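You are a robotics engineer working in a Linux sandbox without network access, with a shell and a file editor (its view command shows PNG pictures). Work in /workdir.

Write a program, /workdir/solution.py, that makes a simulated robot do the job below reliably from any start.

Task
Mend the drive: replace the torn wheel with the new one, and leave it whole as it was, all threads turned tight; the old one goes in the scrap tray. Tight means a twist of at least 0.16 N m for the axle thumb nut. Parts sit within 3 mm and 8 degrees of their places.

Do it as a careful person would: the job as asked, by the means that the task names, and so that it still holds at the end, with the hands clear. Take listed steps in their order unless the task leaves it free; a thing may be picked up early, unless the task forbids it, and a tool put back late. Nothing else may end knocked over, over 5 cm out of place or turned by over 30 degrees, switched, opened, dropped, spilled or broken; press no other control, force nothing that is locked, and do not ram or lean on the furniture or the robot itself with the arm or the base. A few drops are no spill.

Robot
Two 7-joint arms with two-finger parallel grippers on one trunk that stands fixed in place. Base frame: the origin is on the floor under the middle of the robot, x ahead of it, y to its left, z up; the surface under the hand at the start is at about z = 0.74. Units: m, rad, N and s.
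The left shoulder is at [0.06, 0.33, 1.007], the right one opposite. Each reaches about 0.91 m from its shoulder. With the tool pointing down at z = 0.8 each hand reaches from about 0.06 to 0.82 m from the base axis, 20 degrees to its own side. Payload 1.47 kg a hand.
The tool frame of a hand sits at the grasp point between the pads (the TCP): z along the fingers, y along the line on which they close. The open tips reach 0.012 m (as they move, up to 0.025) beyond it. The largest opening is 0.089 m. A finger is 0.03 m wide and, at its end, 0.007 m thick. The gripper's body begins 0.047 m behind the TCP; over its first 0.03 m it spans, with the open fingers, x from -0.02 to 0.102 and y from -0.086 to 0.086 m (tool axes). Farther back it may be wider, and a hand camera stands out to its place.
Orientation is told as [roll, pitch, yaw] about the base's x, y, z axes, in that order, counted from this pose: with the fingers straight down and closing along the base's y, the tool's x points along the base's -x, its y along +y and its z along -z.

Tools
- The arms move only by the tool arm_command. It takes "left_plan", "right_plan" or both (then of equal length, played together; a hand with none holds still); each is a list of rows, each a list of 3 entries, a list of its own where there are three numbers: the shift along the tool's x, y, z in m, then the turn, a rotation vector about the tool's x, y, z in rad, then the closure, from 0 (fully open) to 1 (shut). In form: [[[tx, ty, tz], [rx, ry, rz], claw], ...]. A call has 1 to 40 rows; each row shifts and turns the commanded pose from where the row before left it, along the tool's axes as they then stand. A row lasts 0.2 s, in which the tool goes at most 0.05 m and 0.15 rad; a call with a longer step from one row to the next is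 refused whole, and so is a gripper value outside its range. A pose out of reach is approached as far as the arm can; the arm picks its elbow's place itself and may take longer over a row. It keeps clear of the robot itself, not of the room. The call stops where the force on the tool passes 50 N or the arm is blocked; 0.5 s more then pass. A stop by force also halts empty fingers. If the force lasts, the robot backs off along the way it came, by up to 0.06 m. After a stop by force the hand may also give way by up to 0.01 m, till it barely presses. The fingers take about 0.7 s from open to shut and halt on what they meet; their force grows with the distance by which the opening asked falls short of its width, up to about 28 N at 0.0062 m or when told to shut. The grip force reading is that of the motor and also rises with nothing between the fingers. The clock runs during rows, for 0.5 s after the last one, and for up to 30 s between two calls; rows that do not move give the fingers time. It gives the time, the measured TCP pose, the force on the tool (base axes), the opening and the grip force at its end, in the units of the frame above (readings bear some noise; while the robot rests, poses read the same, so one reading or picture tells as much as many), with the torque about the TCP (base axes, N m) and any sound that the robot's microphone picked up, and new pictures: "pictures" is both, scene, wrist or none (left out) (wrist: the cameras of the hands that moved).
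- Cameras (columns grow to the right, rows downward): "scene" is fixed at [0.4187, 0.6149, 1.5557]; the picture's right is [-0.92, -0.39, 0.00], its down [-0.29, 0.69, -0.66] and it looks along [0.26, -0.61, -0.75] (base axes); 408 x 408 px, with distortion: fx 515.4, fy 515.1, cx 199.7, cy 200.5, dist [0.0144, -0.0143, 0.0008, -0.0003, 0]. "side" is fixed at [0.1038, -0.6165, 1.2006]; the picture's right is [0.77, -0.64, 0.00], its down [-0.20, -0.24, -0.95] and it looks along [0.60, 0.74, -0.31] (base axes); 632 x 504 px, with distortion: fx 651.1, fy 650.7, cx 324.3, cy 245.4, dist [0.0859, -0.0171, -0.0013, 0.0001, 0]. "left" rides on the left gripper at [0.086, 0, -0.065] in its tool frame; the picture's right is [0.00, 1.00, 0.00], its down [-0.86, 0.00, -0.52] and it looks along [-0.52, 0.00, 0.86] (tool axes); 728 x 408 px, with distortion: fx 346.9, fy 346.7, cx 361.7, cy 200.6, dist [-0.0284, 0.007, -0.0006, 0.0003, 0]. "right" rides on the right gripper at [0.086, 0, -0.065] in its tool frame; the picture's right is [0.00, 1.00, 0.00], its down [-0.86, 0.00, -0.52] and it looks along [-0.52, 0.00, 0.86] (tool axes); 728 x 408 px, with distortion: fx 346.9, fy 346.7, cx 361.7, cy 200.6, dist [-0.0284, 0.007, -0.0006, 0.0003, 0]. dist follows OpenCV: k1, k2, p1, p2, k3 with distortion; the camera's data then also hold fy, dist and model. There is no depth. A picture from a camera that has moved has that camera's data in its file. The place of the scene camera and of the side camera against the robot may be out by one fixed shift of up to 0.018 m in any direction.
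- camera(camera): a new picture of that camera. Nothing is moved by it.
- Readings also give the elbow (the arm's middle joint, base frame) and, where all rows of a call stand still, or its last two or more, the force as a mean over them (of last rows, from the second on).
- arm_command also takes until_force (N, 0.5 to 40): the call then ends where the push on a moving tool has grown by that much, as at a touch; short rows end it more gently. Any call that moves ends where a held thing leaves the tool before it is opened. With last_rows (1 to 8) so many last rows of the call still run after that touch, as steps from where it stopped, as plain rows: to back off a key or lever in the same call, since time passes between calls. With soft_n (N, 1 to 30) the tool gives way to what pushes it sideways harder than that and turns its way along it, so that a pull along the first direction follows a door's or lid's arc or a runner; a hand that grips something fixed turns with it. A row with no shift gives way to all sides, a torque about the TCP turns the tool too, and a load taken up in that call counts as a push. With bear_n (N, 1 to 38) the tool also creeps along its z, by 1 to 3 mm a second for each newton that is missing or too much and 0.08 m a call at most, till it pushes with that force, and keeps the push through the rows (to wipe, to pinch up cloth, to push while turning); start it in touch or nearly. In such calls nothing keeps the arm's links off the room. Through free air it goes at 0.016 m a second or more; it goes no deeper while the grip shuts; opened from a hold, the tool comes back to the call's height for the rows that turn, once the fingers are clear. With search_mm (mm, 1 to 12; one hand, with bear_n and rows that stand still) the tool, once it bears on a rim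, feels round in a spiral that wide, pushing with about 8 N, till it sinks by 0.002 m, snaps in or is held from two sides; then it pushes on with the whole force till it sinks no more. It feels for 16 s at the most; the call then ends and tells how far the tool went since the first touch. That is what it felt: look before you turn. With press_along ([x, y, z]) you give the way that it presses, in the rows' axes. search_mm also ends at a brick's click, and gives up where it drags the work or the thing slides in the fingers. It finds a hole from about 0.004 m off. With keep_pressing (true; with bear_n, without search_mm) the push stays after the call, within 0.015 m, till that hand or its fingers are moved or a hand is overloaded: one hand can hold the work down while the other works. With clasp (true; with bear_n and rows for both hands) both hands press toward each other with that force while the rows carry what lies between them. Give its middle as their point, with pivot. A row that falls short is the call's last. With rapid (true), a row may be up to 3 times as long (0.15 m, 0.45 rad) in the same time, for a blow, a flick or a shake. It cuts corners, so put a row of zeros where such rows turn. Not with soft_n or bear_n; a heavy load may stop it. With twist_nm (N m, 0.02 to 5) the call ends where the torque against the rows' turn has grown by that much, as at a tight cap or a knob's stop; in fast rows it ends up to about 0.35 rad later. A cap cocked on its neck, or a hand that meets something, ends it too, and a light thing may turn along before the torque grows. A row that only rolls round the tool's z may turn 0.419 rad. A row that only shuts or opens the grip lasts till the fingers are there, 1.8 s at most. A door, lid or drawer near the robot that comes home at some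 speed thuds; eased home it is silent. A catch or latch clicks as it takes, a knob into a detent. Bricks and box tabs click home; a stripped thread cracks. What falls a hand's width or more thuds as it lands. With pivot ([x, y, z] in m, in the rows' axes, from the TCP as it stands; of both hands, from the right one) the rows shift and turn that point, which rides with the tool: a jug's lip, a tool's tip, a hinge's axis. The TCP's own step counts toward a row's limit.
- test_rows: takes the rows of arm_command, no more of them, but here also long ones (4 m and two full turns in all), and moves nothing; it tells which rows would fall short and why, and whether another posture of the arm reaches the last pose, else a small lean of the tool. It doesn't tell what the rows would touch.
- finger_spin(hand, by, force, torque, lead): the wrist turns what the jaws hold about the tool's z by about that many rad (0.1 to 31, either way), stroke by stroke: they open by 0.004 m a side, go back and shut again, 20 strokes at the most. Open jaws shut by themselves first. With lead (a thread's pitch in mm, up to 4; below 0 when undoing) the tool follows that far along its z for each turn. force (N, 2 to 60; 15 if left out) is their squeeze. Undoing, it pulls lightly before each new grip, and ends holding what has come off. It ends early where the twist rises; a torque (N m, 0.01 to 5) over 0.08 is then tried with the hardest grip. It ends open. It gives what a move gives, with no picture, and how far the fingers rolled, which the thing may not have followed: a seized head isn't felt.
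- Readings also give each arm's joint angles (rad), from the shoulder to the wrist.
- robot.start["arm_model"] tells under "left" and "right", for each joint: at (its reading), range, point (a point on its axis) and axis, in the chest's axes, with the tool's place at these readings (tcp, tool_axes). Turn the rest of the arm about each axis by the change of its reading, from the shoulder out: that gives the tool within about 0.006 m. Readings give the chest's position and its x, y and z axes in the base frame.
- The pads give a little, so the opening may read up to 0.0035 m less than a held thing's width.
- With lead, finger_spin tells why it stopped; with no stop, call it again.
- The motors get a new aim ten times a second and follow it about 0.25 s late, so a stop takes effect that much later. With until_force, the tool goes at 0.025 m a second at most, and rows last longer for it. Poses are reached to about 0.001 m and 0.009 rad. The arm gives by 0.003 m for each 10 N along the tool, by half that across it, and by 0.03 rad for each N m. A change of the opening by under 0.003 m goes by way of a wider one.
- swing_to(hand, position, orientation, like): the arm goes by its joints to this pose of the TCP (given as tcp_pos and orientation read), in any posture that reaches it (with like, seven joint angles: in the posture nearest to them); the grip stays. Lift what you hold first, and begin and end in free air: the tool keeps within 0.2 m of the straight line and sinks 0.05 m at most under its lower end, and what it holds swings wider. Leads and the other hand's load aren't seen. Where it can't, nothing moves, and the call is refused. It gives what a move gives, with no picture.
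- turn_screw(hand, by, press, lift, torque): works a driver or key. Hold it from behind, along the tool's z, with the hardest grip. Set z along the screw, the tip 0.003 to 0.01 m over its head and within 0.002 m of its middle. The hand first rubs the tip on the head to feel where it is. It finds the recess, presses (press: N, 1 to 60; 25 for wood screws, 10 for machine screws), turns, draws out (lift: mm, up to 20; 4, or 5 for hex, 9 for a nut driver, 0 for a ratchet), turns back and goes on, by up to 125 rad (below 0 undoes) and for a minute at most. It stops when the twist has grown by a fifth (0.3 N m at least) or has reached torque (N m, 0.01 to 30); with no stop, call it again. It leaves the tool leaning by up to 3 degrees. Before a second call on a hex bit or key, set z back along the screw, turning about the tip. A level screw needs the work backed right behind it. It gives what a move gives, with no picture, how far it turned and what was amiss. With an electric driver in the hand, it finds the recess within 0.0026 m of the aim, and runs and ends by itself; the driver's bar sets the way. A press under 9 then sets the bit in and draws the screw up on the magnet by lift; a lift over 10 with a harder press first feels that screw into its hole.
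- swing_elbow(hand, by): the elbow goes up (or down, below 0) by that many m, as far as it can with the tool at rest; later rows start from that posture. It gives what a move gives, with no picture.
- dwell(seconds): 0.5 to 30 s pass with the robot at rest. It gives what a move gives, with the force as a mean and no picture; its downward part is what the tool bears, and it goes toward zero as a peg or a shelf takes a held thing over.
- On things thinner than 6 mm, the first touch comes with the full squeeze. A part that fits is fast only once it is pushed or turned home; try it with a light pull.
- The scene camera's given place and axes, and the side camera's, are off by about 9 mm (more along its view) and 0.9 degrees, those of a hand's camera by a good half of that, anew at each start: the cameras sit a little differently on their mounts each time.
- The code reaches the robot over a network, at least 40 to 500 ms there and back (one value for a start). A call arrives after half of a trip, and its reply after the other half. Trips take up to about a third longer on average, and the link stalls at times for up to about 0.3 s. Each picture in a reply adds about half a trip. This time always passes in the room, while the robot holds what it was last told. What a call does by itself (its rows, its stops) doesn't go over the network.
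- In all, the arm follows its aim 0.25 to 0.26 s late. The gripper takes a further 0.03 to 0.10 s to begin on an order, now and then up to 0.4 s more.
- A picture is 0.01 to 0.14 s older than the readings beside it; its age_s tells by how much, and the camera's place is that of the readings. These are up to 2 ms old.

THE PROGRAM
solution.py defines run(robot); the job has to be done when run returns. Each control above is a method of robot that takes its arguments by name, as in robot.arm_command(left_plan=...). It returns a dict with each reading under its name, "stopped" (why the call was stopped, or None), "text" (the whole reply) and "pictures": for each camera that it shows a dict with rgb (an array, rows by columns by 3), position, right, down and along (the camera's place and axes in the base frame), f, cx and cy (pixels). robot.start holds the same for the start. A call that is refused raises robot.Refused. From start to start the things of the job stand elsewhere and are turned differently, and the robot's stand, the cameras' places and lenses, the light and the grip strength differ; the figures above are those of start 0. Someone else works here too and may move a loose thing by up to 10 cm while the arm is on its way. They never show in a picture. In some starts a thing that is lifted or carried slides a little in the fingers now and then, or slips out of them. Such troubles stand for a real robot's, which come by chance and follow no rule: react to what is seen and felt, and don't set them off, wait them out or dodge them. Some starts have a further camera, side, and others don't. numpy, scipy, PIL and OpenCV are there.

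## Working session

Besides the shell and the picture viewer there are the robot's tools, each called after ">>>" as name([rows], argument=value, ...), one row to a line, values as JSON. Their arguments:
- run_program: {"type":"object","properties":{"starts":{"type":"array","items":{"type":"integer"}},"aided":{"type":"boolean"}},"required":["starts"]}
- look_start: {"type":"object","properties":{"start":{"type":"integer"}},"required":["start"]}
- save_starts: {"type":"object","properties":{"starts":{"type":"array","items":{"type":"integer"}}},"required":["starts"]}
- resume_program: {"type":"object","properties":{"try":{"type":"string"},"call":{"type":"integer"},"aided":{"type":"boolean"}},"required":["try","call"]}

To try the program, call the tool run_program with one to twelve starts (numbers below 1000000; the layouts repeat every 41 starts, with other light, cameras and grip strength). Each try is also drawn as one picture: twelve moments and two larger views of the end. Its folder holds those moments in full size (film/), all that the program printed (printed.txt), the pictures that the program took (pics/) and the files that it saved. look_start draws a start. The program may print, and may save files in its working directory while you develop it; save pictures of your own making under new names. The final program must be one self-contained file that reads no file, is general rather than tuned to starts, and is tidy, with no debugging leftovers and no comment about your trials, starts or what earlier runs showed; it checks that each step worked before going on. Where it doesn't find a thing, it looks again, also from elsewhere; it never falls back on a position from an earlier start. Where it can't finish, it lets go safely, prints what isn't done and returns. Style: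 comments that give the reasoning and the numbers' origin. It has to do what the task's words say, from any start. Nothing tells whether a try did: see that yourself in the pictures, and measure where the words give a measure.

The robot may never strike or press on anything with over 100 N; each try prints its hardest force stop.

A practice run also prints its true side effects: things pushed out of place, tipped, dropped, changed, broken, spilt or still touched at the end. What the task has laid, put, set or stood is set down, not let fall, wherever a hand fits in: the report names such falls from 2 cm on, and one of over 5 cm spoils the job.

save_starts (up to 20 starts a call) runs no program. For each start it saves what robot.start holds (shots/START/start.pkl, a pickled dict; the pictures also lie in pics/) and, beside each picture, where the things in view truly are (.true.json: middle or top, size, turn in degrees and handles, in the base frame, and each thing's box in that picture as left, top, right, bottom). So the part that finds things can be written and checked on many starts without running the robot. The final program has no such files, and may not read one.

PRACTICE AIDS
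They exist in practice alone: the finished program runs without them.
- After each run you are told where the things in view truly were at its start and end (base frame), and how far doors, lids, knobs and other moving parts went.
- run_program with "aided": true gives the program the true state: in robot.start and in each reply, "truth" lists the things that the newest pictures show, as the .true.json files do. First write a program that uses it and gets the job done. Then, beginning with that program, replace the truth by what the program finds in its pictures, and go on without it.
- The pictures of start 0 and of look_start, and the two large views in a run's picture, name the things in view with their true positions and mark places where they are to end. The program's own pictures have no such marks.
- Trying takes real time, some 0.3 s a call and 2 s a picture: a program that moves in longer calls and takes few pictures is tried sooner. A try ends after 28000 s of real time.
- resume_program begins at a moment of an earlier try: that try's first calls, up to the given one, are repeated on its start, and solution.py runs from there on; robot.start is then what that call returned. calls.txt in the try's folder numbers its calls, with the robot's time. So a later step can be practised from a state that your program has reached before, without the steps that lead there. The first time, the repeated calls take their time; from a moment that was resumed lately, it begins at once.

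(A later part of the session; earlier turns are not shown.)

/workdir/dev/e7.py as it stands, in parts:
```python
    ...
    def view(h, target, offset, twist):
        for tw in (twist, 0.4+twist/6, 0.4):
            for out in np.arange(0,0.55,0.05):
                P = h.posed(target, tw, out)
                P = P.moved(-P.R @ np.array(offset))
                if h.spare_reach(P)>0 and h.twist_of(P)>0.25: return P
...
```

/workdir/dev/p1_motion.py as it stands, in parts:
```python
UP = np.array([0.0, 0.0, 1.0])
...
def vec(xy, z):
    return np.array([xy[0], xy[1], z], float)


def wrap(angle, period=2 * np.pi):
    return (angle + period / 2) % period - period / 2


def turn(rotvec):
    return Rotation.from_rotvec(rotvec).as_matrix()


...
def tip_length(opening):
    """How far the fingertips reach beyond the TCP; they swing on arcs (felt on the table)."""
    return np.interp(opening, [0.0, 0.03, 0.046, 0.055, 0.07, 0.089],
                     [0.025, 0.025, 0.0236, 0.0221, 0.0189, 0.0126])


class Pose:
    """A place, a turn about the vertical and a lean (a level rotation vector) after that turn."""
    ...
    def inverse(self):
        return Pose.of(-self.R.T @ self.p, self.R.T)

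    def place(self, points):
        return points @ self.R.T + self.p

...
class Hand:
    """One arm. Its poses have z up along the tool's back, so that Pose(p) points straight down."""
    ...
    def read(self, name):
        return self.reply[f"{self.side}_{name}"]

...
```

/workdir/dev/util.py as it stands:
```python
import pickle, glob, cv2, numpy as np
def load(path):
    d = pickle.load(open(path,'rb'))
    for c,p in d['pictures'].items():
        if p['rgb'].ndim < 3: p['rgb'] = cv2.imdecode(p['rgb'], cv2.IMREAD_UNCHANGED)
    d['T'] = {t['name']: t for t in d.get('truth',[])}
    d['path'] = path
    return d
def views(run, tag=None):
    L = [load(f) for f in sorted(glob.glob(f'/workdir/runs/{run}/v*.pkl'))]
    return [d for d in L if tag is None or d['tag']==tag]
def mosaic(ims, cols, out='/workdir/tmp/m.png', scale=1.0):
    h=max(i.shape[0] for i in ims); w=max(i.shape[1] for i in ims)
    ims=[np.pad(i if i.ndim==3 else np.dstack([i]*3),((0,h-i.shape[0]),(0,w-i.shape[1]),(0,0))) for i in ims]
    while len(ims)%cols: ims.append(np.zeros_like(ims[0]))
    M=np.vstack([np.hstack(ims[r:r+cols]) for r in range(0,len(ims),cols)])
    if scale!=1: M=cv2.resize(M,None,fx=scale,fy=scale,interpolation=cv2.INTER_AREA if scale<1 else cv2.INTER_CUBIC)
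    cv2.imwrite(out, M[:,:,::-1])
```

```bash
cd /workdir
cat > dev/p2_view.py <<'EOF'


def ramp(value, low, high):
    return np.clip((value - low) / (high - low), 0, 1)


def sample(image, pixels):
    """The image's values at an array of (column, row) places; 0 outside the picture."""
    flat = pixels.reshape(-1, 2).astype(np.float32)
    rows = np.resize(flat, (len(flat) // 1024 + 1, 1024, 2))   # remap takes short rows only
    values = cv2.remap(image, rows, None, cv2.INTER_LINEAR).reshape(-1, *image.shape[2:])
    return values[:len(flat)].reshape(*pixels.shape[:-1], *image.shape[2:])


def colour_maps(rgb):
    """How much each pixel looks like each paint (0 to 1), and the picture with its cast removed.

    The green mat fills most of every picture, so it serves as the reference: the channels are
    scaled till it has its usual colour. Hues (degrees) are then about 3 for the nut, 20 for
    the torn wheel, 48 for the tray, 130 for the mat and 220 for the disc."""
    def hsv(image):
        return cv2.split(cv2.cvtColor(cv2.GaussianBlur(image, (0, 0), 0.8) / 255, cv2.COLOR_RGB2HSV))

    def hue_near(middle, sure, limit):
        return 1 - ramp(np.abs(wrap(hue - middle, 360)), sure, limit)

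    hue, sat, value = hsv(rgb)
    mat = (hue > 80) & (hue < 170) & (sat > 0.14) & (value > 0.15)
    if mat.mean() > 0.03:
        rgb = rgb * (np.float32([76, 102, 80]) / np.median(rgb[mat], axis=0))
        hue, sat, value = hsv(rgb)
    lit = ramp(value, 0.05, 0.10)
    maps = {"green": hue_near(132, 32, 45) * ramp(sat, 0.11, 0.18) * lit,
            "red": hue_near(0, 9, 14) * ramp(sat, 0.35, 0.50) * lit,
            "brown": hue_near(23, 11, 16) * ramp(sat, 0.22, 0.35) * lit,
            "yellow": hue_near(48, 9, 14) * ramp(sat, 0.50, 0.65) * ramp(value, 0.2, 0.3),
            "blue": hue_near(222, 18, 28) * ramp(sat, 0.35, 0.50) * lit,
            "grey": (1 - ramp(sat, 0.13, 0.20)) * ramp(value, 0.12, 0.18)}
    return maps, rgb


class View:
    """One picture with its camera; a hand's camera is corrected by that hand's mount."""

    def __init__(self, picture, hand=None):
        self.colour, self.rgb = colour_maps(picture["rgb"].astype(np.float32))
        self.size = np.array(self.rgb.shape[1::-1])
        self.given_place = np.array(picture["position"], float)
        axes = np.array([picture["right"], picture["down"], picture["along"]], float).T
        self.given_axes = Rotation.from_matrix(axes).as_matrix()
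        self.focal = np.array([picture["f"], picture.get("fy", picture["f"])])
        self.centre = np.array([picture["cx"], picture["cy"]])
        self.dist = np.array(picture.get("dist", np.zeros(5)), float)
        self.hand = hand
        self.hand_pose, self.opening = (hand.pose, hand.opening) if hand else (None, None)
        self.set_mount(hand.mount if hand else np.zeros(6))

    def set_mount(self, mount):
        self.eye = self.given_place + self.given_axes @ mount[:3]
        self.axes = self.given_axes @ turn(mount[3:])

    def project(self, points):
        q = (points - self.eye) @ self.axes
        depth = np.maximum(q[..., 2], 1e-3)
        # Far outside the picture the lens formula folds back, so such points are held there.
        x, y = np.clip(q[..., 0] / depth, -1.6, 1.6), np.clip(q[..., 1] / depth, -1.6, 1.6)
        k1, k2, p1, p2, k3 = self.dist
        r2 = x * x + y * y
        radial = 1 + r2 * (k1 + r2 * (k2 + r2 * k3))
        u = x * radial + 2 * p1 * x * y + p2 * (r2 + 2 * x * x)
        v = y * radial + p1 * (r2 + 2 * y * y) + 2 * p2 * x * y
        return np.stack([u, v], -1) * self.focal + self.centre

    def paint(self, colour, points):
        return sample(self.colour[colour], self.project(points))

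    def sees(self, points):
        """Which points lie in the picture and not behind this hand's fingers."""
        pixels = self.project(points)
        seen = np.all((pixels > 3) & (pixels < self.size - 4), axis=-1)
        if self.hand:
            into_hand = self.hand_pose.inverse()
            eye = into_hand.place(self.eye)
            ray = into_hand.place(points) - eye
            ray[np.abs(ray) < 1e-9] = 1e-9
            for low, high in finger_boxes(self.opening):
                a, b = (low - eye) / ray, (high - eye) / ray
                enter, leave = np.minimum(a, b).max(-1), np.maximum(a, b).min(-1)
                seen &= (enter > leave) | (enter > 0.99) | (leave < 0)
        return seen


def finger_boxes(opening):
    """Two boxes round each finger, in the hand's axes: the 7 mm blade and the thicker root."""
    tip, inner = -tip_length(opening), opening / 2
    boxes = []
    for thickness, z in ((0.008, tip - 0.001), (0.022, tip + 0.017)):
        boxes.append((np.array([-0.016, inner, z]), np.array([0.016, inner + thickness, 0.06])))
        boxes.append((np.array([-0.016, -inner - thickness, z]), np.array([0.016, -inner, 0.06])))
    return boxes
EOF
cat > dev/p3_model.py <<'EOF'


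def circle(radius, z, count=72, phase=0.0):
    """Points on a level circle, with the unit vectors outward from and along it."""
    angle = phase + np.arange(count) * 2 * np.pi / count
    out = np.c_[np.cos(angle), np.sin(angle), np.zeros(count)]
    return radius * out + z * UP, out, np.cross(UP, out)


class Marks:
    """Spots on a part's outline, in its own axes, at which a picture shows an edge.

    Each has the direction of its edge and a direction across it that points off the part. A
    mark with a half width is the middle of a narrow face, and both edges of that face count."""

    def __init__(self, points, along, across, half=0.0):
        self.points, self.along, self.across = points, along, across
        self.half = np.broadcast_to(half, len(points))

    def __getitem__(self, which):
        return Marks(self.points[which], self.along[which], self.across[which], self.half[which])

    def __add__(self, other):
        return Marks(*(np.concatenate([getattr(self, name), getattr(other, name)])
                       for name in ("points", "along", "across", "half")))


def radii_along(points, eye, low, high):
    """How near to and far from the z axis the sight lines pass between two heights.

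    Lines that do not pass between these heights get no range (near > far)."""
    ray = eye - points
    rise = np.where(np.abs(ray[:, 2]) < 1e-9, 1e-9, ray[:, 2])
    a, b = np.sort(np.clip((np.array([[low], [high]]) - points[:, 2]) / rise, 0, 1), axis=0)
    closest = -np.sum(points[:, :2] * ray[:, :2], 1) / np.maximum(np.sum(ray[:, :2] ** 2, 1), 1e-12)
    near, first, last = (np.linalg.norm(points[:, :2] + s[:, None] * ray[:, :2], axis=1)
                         for s in (np.clip(closest, a, b), a, b))
    passes = b - a > 1e-3
    return np.where(passes, near, np.inf), np.where(passes, np.maximum(first, last), 0.0)


class Puck:
    """The nut or the disc: a short cylinder of one colour. Its origin is the middle of its foot."""

    def __init__(self, name, colour, radius, height):
        self.name, self.colour, self.radius, self.height = name, colour, radius, height
        self.grip_width = 2 * radius

    def marks(self, eye):
        """The outline as seen from the eye: the upper face's far edge, the foot's near edge."""
        top, out, along = circle(self.radius - DR, self.height - DZ, 48)
        facing = out @ eye > self.radius
        points = np.where(facing[:, None], top - (self.height - 2 * DZ) * UP, top)
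        return Marks(points, along, out)

    def hides(self, points, eye):
        near, _ = radii_along(points, eye, 0.0, self.height)
        return near < self.radius + 0.001
DR=DZ=0.0

NUT = Puck("nut", "red", 0.016, 0.016)
DISC = Puck("disc", "blue", 0.023, 0.012)


def visible_marks(view, part, pose, others=()):
    """The part's marks that neither the fingers nor the other (part, pose) pairs hide."""
    marks = part.marks(pose.inverse().place(view.eye))
    points = pose.place(marks.points)
    seen = view.sees(points)
    for other, where in others:
        back = where.inverse()
        seen &= ~other.hides(back.place(points), back.place(view.eye))
    return marks[seen]


def edge_geometry(view, pose, marks):
    """The marks' pixels, their unit normals off the part, and their half widths in pixels."""
    step = 1e-4
    pixels = view.project(pose.place(marks.points))
    along = view.project(pose.place(marks.points + step * marks.along)) - pixels
    across = (view.project(pose.place(marks.points + step * marks.across)) - pixels) / step
    normals = np.c_[along[:, 1], -along[:, 0]] / np.maximum(np.hypot(*along.T), 1e-9)[:, None]
    scale = np.sum(normals * across, 1)
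    return pixels, normals * np.where(scale < 0, -1, 1)[:, None], marks.half * np.abs(scale)


def find_edges(view, part, pose, marks, reach):
    """Looks across each mark, `reach` pixels each way, for the edge that belongs to it.

    Returns the edges' pixels, the normals and how clear each edge is (0 to 1)."""
    pixels, normals, half = edge_geometry(view, pose, marks)
    shifts = np.arange(-reach, reach + 0.01, 0.5)
    along = np.c_[-normals[:, 1], normals[:, 0]][:, None]

    def profile(image, offset):
        spots = pixels[:, None] + (shifts + np.reshape(offset, (-1, 1)))[..., None] * normals[:, None]
        return sum(sample(image, spots + k * along) for k in (-1.5, 0, 1.5)) / 3

    def slope(offset):
        return np.linalg.norm(profile(view.rgb, offset + 1) - profile(view.rgb, offset - 1), axis=-1)

    strength = np.sqrt(slope(half) * slope(-half))
    paint = view.colour[part.colour]
    if isinstance(part, Puck):
        belongs = profile(paint, -3.0) * (1 - profile(paint, 3.0))
    else:
        belongs = 0.3 + 0.7 * profile(paint, np.where(half > 0, 0.0, -2.0))
    peak = np.zeros(strength.shape, bool)
    peak[:, 1:-1] = (strength[:, 1:-1] >= strength[:, :-2]) & (strength[:, 1:-1] > strength[:, 2:])
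    # Grain makes slopes of about 4 grey levels, a real edge 15 and more.
    clear = peak * belongs * ramp(strength, 4, 16)
    best = np.argmax(clear * np.sqrt(strength) * np.exp(-0.5 * (shifts / reach) ** 2), axis=1)
    rows, best = np.arange(len(pixels)), np.clip(best, 1, len(shifts) - 2)
    before, at, after = (strength[rows, best + k] for k in (-1, 0, 1))
    fine = np.clip(0.25 * (after - before) / np.maximum(2 * at - before - after, 1e-6), -0.25, 0.25)
    return pixels + (shifts[best] + fine)[:, None] * normals, normals, clear[rows, best]
EOF
cat > dev/t2.py <<'EOF'
import sys; sys.path.insert(0,'/workdir/dev')
from util import *
exec(''.join(open(f'/workdir/dev/{n}.py').read() for n in ['head','p1_motion','p2_view','p3_model']))
np.set_printoptions(precision=2,suppress=True,linewidth=200)
class FakeRobot:
    def __init__(s,d): s.start=d
START=load('/workdir/shots/0/start.pkl')
def mkview(d, mount=None):
    c=list(d['pictures'])[0]; h=Hand(FakeRobot(START),c); h.reply=d
    if mount is not None: h.mount=mount
    return View(d['pictures'][c],h)
def calib(V, A, free_dims=False):
    x=np.zeros(6+2+4)
    for reach in (16,8,4,2.5):
        obs=[]
        for v in V:
            v.set_mount(x[:6])
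            a=A[:2]+x[6:8]
            st=[(DISC,Pose(vec(a,.826))),(NUT,Pose(vec(a,.838)))]
            for i,(part,pose) in enumerate(st):
                m=visible_marks(v,part,pose,st[i+1:])
                obs.append((v,i,m,*find_edges(v,part,pose,m,reach)))
        def res(x):
            out=[]
            for v,i,m,px,n,w in obs:
                v.set_mount(x[:6]); P=m.points+vec(A[:2]+x[6:8],(.826,.838)[i])+m.across*x[8+i]
                P=P+UP*(np.where(m.points[:,2]>0.006,1,-1)*x[10+i])[:,None]
                out.append(np.sum((v.project(P)-px)*n,1)*np.sqrt(w))
            out.append(x[:3]/0.005*0.3); out.append(x[3:6]/0.01*0.3); out.append(x[8:]/(0.01 if free_dims else 1e-6))
            return np.concatenate(out)
        r=least_squares(res,x,loss='cauchy',f_scale=reach/5,x_scale=1e-3); x=r.x
    return x,r.fun,obs
if __name__=='__main__':
  M={}
  for r in ['010_start11']+['011_start%d'%i for i in [0,1,6,9,14,17,20]]:
    D=views(r,'cal'); A=np.array(D[0]['T']['axle thumb nut']['centre'])
    for side in ('left','right'):
        V=[mkview(d) for d in D if side in d['pictures']]
        x,f,obs=calib(V,A,True); M[r,side]=x[:6]
        print(r,side,'mount mm',x[:3]*1e3,'deg',np.degrees(x[3:6]),'axle err',x[6:8]*1e3,'dims',x[8:]*1e3,'mad %.2f'%np.median(np.abs(f)), 'clear %.2f'%np.mean(np.concatenate([o[5] for o in obs])))
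  pickle.dump(M,open('/workdir/tmp/mounts.pkl','wb'))
EOF
time python3 dev/t2.py
```

```text
010_start11 left mount mm [ 2.95 -0.91  3.62] deg [-0.73  0.37  0.3 ] axle err [0.18 0.53] dims [-0.37 -0.97  0.16  1.77] mad 0.00 clear 0.38
010_start11 right mount mm [3.28 3.46 3.07] deg [-0.7   0.21 -0.21] axle err [ 0.27 -0.1 ] dims [-0.18 -0.61  0.61 -0.51] mad 0.11 clear 0.63
011_start0 left mount mm [ 4.68 -2.14  4.27] deg [-0.17  0.2   0.12] axle err [0.4  0.08] dims [-0.23 -0.47  1.73 -1.59] mad 0.11 clear 0.62
011_start0 right mount mm [1.71 2.92 1.65] deg [0.06 0.02 0.52] axle err [-0.26  0.27] dims [-0.33 -0.43  2.22 -1.64] mad 0.13 clear 0.63
011_start1 left mount mm [-10.41   1.54  -7.9 ] deg [ 0.15  0.64 -0.4 ] axle err [0.41 0.11] dims [-0.35 -0.41  2.3  -1.84] mad 0.17 clear 0.67
011_start1 right mount mm [ 0.64 -0.68  3.16] deg [-0.44  0.15 -0.14] axle err [0.1  0.37] dims [-0.25 -0.41  1.81 -1.86] mad 0.13 clear 0.63
011_start6 left mount mm [ 6.87 -3.89 -2.42] deg [ 0.16 -0.3   0.27] axle err [0.26 0.39] dims [-0.08 -0.37  0.03 -0.41] mad 0.08 clear 0.60
011_start6 right mount mm [-0.67 -2.7  12.87] deg [-0.91 -0.05  0.27] axle err [ 0.21 -0.05] dims [-0.08 -0.55 -0.16 -0.32] mad 0.15 clear 0.61
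011_start9 left mount mm [ 2.68 -6.21  4.91] deg [ 0.02  0.06 -0.24] axle err [-0.43  0.36] dims [-0.3  -0.5   2.07 -1.48] mad 0.12 clear 0.61
011_start9 right mount mm [0.8  2.05 5.34] deg [-0.14  0.22  0.01] axle err [-0.79  0.59] dims [-0.15 -0.52 -0.02 -0.06] mad 0.10 clear 0.61
011_start14 left mount mm [ 2.06  3.27 -0.71] deg [-0.59  0.34 -0.18] axle err [-0.07  0.02] dims [-0.12 -0.38  1.16 -1.71] mad 0.13 clear 0.65
011_start14 right mount mm [-3.12 -0.65  0.07] deg [-0.73  0.36  0.05] axle err [0.09 2.42] dims [-0.28 -0.56  1.88 -1.42] mad 0.06 clear 0.54
011_start17 left mount mm [-3.06  3.22 -9.34] deg [-0.26 -0.24 -0.72] axle err [ 0.7  -0.24] dims [-0.28 -0.4   2.04 -1.82] mad 0.18 clear 0.73
011_start17 right mount mm [ 0.94  2.86 13.6 ] deg [0.29 0.06 0.11] axle err [-0.27 -0.21] dims [-0.28 -0.45  1.92 -1.74] mad 0.08 clear 0.59
011_start20 left mount mm [-2.37 -2.37  4.83] deg [-0.32  0.28  0.07] axle err [0.4  0.27] dims [-0.23 -0.4   1.86 -1.7 ] mad 0.14 clear 0.64
011_start20 right mount mm [-2.93  6.28  7.41] deg [0.07 0.36 0.06] axle err [-0.26  0.14] dims [-0.1  -0.5  -0.22 -0.22] mad 0.14 clear 0.62
real	0m10.045s
user	0m8.831s
sys	0m0.313s
```

```bash
cd /workdir; cat > dev/t3.py <<'EOF'
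from t2 import *
def draw(v, sets, centre, half=70, k=4):
    c=v.project(np.array(centre)); x0,y0=int(c[0])-half,int(c[1])-half
    im=np.clip(255*(v.rgb/255)**0.8,0,255).astype(np.uint8)
    im=cv2.warpAffine(im,np.float32([[k,0,-x0*k],[0,k,-y0*k]]),(2*half*k,2*half*k),flags=cv2.INTER_CUBIC)
    for P,col in sets:
        for p in P:
            q=(p-[x0,y0])*k; cv2.circle(im,(int(q[0]*8),int(q[1]*8)),10,col,-1,cv2.LINE_AA,3)
    return im
if __name__=='__main__':
  ims=[]
  for r,side in [('011_start0','left'),('011_start6','left'),('010_start11','left')]:
    D=views(r,'cal'); A=np.array(D[0]['T']['axle thumb nut']['centre'])
    V=[mkview(d) for d in D if side in d['pictures']]
    x,f,obs=calib(V,A,False)
    print(x*1e3)
    for v in [V[0],V[2],V[3]]:
        v.set_mount(x[:6]); sets=[]
        for o in obs:
            if o[0] is v:
                sets.append((v.project(o[2].points+vec(A[:2]+x[6:8],(.826,.838)[o[1]])),(0,255,0)))
                sets.append((o[3][o[5]>0.3],(255,255,0)))
        ims.append(draw(v,sets,A-UP*0.006,66))
  mosaic(ims,3)
EOF
cd dev; python3 t3.py
```

```text
[ 5.69 -1.05  1.58 -2.62 -1.85  2.14  0.44 -0.03 -0.   -0.   -0.   -0.  ]
[ 7.47 -5.07 -3.54 -4.53 -8.71  3.19  0.42  0.18 -0.   -0.   -0.   -0.  ]
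[  3.28   1.22   3.29 -10.88  -1.67   3.06   2.51  -0.8   -0.    -0.    -0.    -0.  ]
```

View /workdir/tmp/m.png

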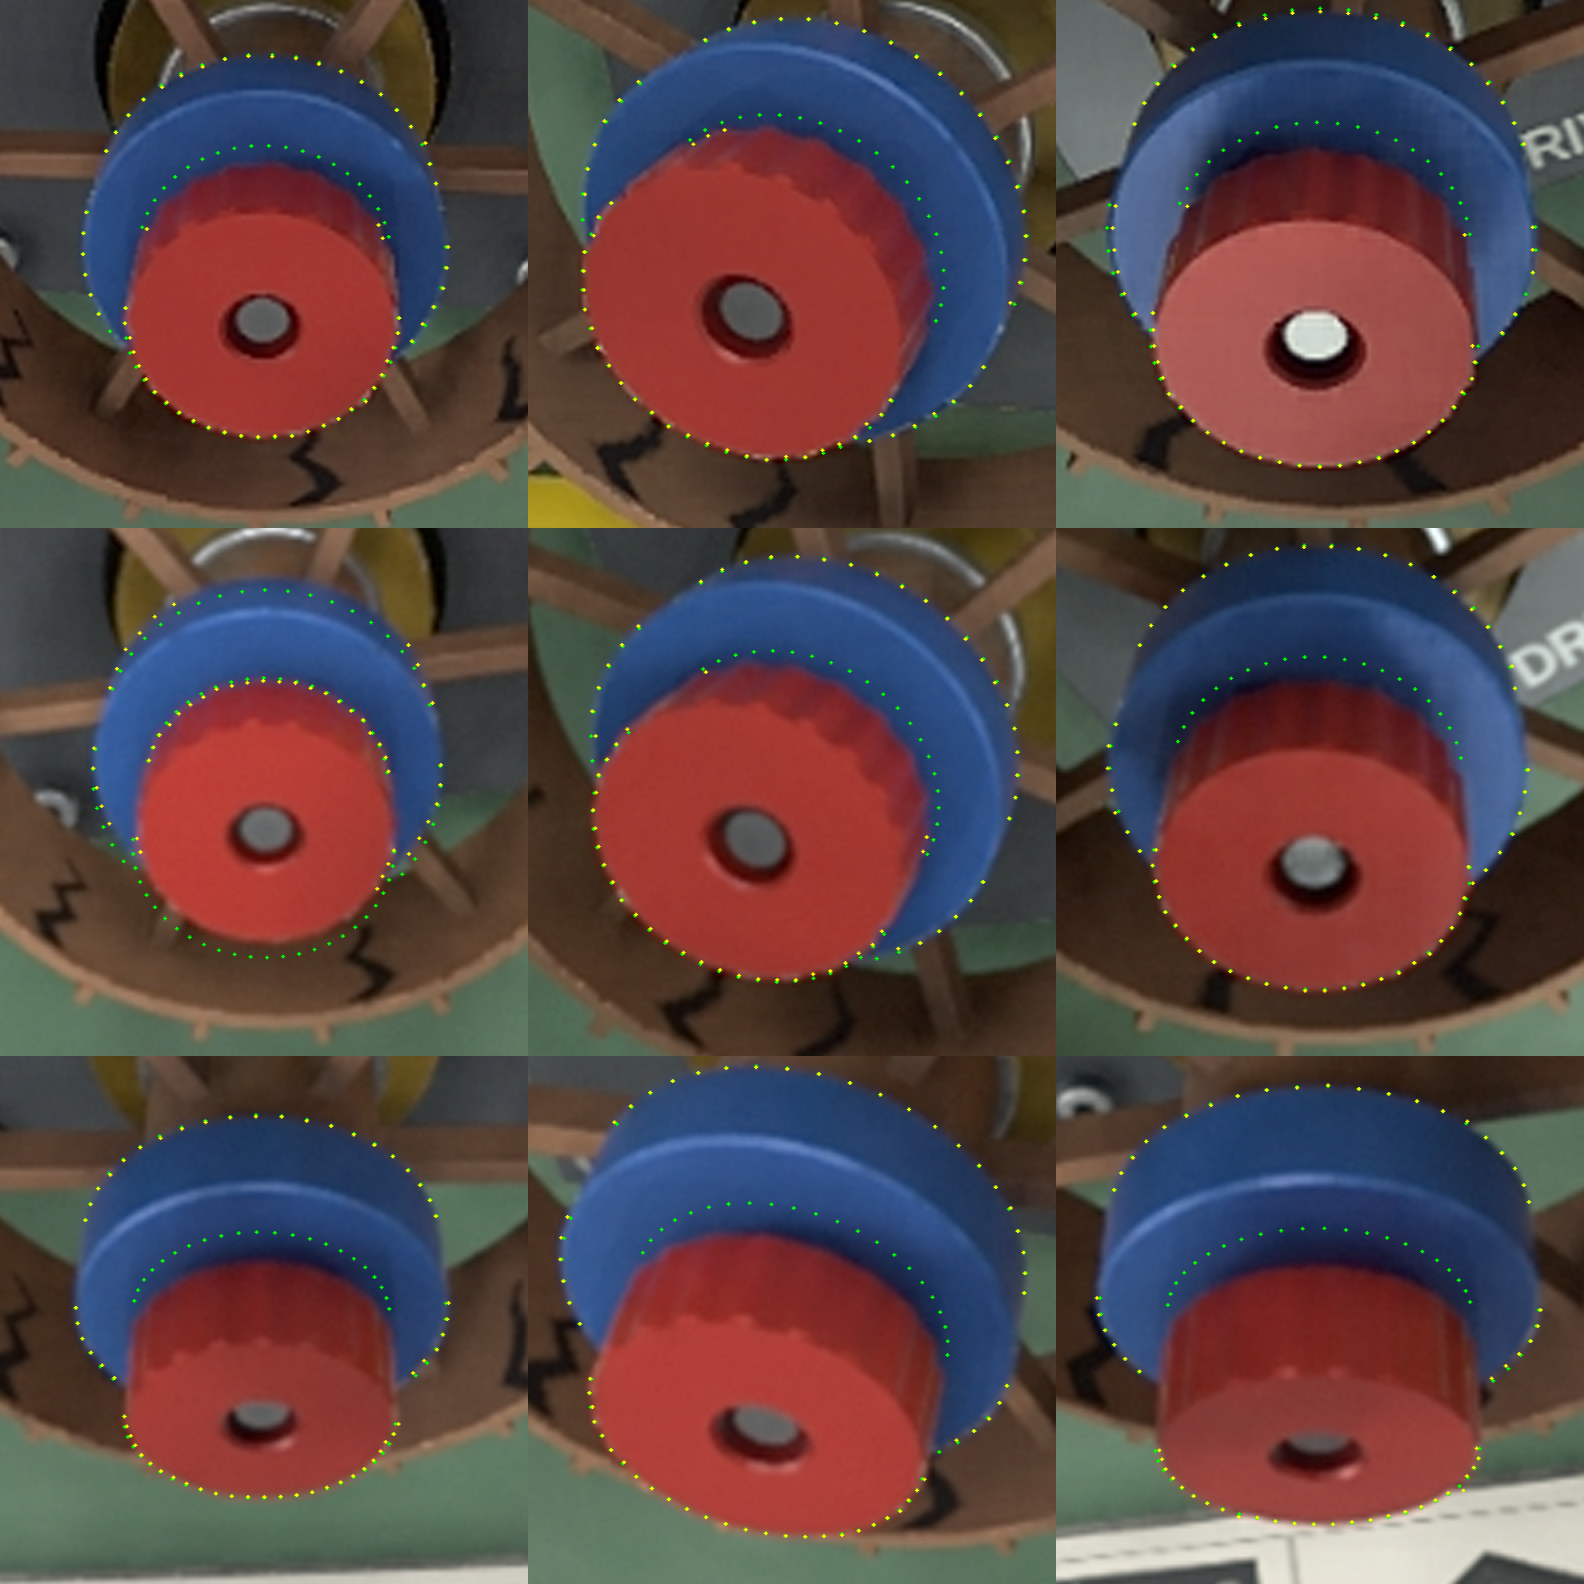

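```bash
cd /workdir/dev; python3 - <<'EOF'
s=open('p3_model.py').read()
s=s.replace('''    def __init__(self, name, colour, radius, height):
        self.name, self.colour, self.radius, self.height = name, colour, radius, height
        self.grip_width = 2 * radius
''','''    def __init__(self, name, colour, radius, height, waist):
        self.name, self.colour, self.radius, self.height = name, colour, radius, height
        self.waist = waist   # where the full width begins
        self.grip_width = 2 * radius
''')
s=s.replace("circle(self.radius - DR, self.height - DZ, 48)","circle(self.radius, self.height, 48)").replace("top - (self.height - 2 * DZ) * UP","top - (self.height - self.waist) * UP").replace("DR=DZ=0.0\n","")
s=s.replace('0.016, 0.016)','0.016, 0.016, 0.004)').replace('0.023, 0.012)','0.023, 0.012, 0.0)').replace("radii_along(points, eye, 0.0, self.height)","radii_along(points, eye, self.waist, self.height)")
open('p3_model.py','w').write(s)
s=open('t2.py').read()
s=s.replace("P=P+UP*(np.where(m.points[:,2]>0.006,1,-1)*x[10+i])[:,None]","P=P+UP*(np.where(m.points[:,2]>0.006,x[12]*(i==0),x[10+i]))[:,None]").replace("np.zeros(6+2+4)","np.zeros(6+2+5)")
open('t2.py','w').write(s)
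EOF
python3 t2.py; cat > t4.py <<'EOF'
from t2 import *
M=pickle.load(open('/workdir/tmp/mounts.pkl','rb'))
def ortho(v,c,z,yaw,half=0.064,res=0.000125):
    g=np.arange(-half,half,res); X,Y=np.meshgrid(g,g)
    P=Pose(vec(c,z),yaw).place(np.stack([X,Y,0*X],-1))
    im=np.clip(sample(v.rgb,v.project(P)),0,255); im=(255*(im/255)**0.7).astype(np.uint8)
    return im
d=views('011_start0','cal')[2]; v=mkview(d,M['011_start0','left']); c=d['T']['torn wheel']['centre']
a=ortho(v,c,0.826,np.radians(-90))
d=views('010_start11','wheel')[0]; v=mkview(d,M['010_start11','right']); t=d['T']['new wheel']
b=ortho(v,t['centre'],0.774,np.radians(t['yaw']))
for im in (a,b):
    for r in (0.015,0.051,0.054,0.058):
        for an in np.arange(0,360,3): cv2.circle(im,(int(512+r/0.000125*np.cos(np.radians(an))),int(512+r/0.000125*np.sin(np.radians(an)))),1,(255,255,0),-1)
mosaic([a,b],2,scale=0.85)
EOF
python3 t4.py
```

```text
010_start11 left mount mm [3.44 0.35 3.45] deg [-0.62  0.24  0.29] axle err [1.05 0.59] dims [-0.09 -0.33  0.43  0.5  -0.27] mad 0.15 clear 0.99
010_start11 right mount mm [3.29 4.2  2.37] deg [-0.63  0.19 -0.22] axle err [ 0.16 -0.09] dims [-0.07 -0.35  0.51  0.62 -0.62] mad 0.12 clear 0.96
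011_start0 left mount mm [ 5.16 -1.07  2.37] deg [-0.14  0.05  0.14] axle err [0.4 0. ] dims [-0.01 -0.29  0.63  0.75 -0.75] mad 0.16 clear 0.96
011_start0 right mount mm [ 1.81  3.63 -0.05] deg [ 0.   -0.01  0.51] axle err [-0.32  0.28] dims [-0.04 -0.3   0.08  0.3  -0.45] mad 0.16 clear 0.91
011_start1 left mount mm [-10.14   2.39  -9.58] deg [ 0.11  0.57 -0.27] axle err [0.32 0.12] dims [-0.06 -0.31  0.24  0.49 -0.5 ] mad 0.19 clear 0.96
011_start1 right mount mm [0.68 0.04 1.68] deg [-0.46  0.13 -0.08] axle err [0.09 0.39] dims [-0.05 -0.31  0.13  0.27 -0.44] mad 0.16 clear 0.94
011_start6 left mount mm [ 7.4  -3.51 -2.64] deg [ 0.22 -0.44  0.31] axle err [0.08 0.35] dims [ 0.03 -0.26  0.59  0.57 -0.47] mad 0.19 clear 0.93
011_start6 right mount mm [ 0.16 -1.45 11.36] deg [-0.66 -0.4   0.1 ] axle err [-0.19 -0.11] dims [ 0.02 -0.22  0.04 -0.13 -0.36] mad 0.36 clear 0.90
011_start9 left mount mm [ 2.91 -5.11  3.05] deg [ 0.04 -0.   -0.19] axle err [-0.43  0.36] dims [-0.03 -0.33  0.48  0.56 -0.65] mad 0.14 clear 0.96
011_start9 right mount mm [0.79 1.94 5.23] deg [-0.21  0.22  0.04] axle err [-0.81  0.58] dims [-0.08 -0.36  0.28  0.42 -0.38] mad 0.16 clear 0.93
011_start14 left mount mm [ 2.26  4.33 -2.06] deg [-0.53  0.31 -0.05] axle err [-0.22 -0.04] dims [-0.03 -0.31  0.37  0.45 -0.74] mad 0.21 clear 0.95
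011_start14 right mount mm [-2.24  2.09 -1.47] deg [-0.4   0.22 -0.35] axle err [0.36 2.63] dims [-0.1  -0.35  0.46  0.41 -0.46] mad 0.21 clear 0.98
011_start17 left mount mm [ -2.92   4.27 -11.23] deg [-0.25 -0.27 -0.68] axle err [ 0.68 -0.29] dims [-0.08 -0.26  0.32  0.55 -0.06] mad 0.18 clear 0.95
011_start17 right mount mm [ 0.72  3.59 11.9 ] deg [0.23 0.16 0.15] axle err [-0.21 -0.16] dims [-0.07 -0.34  0.34  0.49 -0.52] mad 0.19 clear 0.94
011_start20 left mount mm [-2.09 -1.34  2.84] deg [-0.3   0.19  0.08] axle err [0.38 0.25] dims [-0.02 -0.25  0.34  0.55 -0.69] mad 0.21 clear 0.97
011_start20 right mount mm [-2.97  6.39  6.97] deg [ 0.04  0.35 -0.04] axle err [-0.33  0.13] dims [-0.03 -0.34  0.56  0.43 -0.57] mad 0.20 clear 0.94
```

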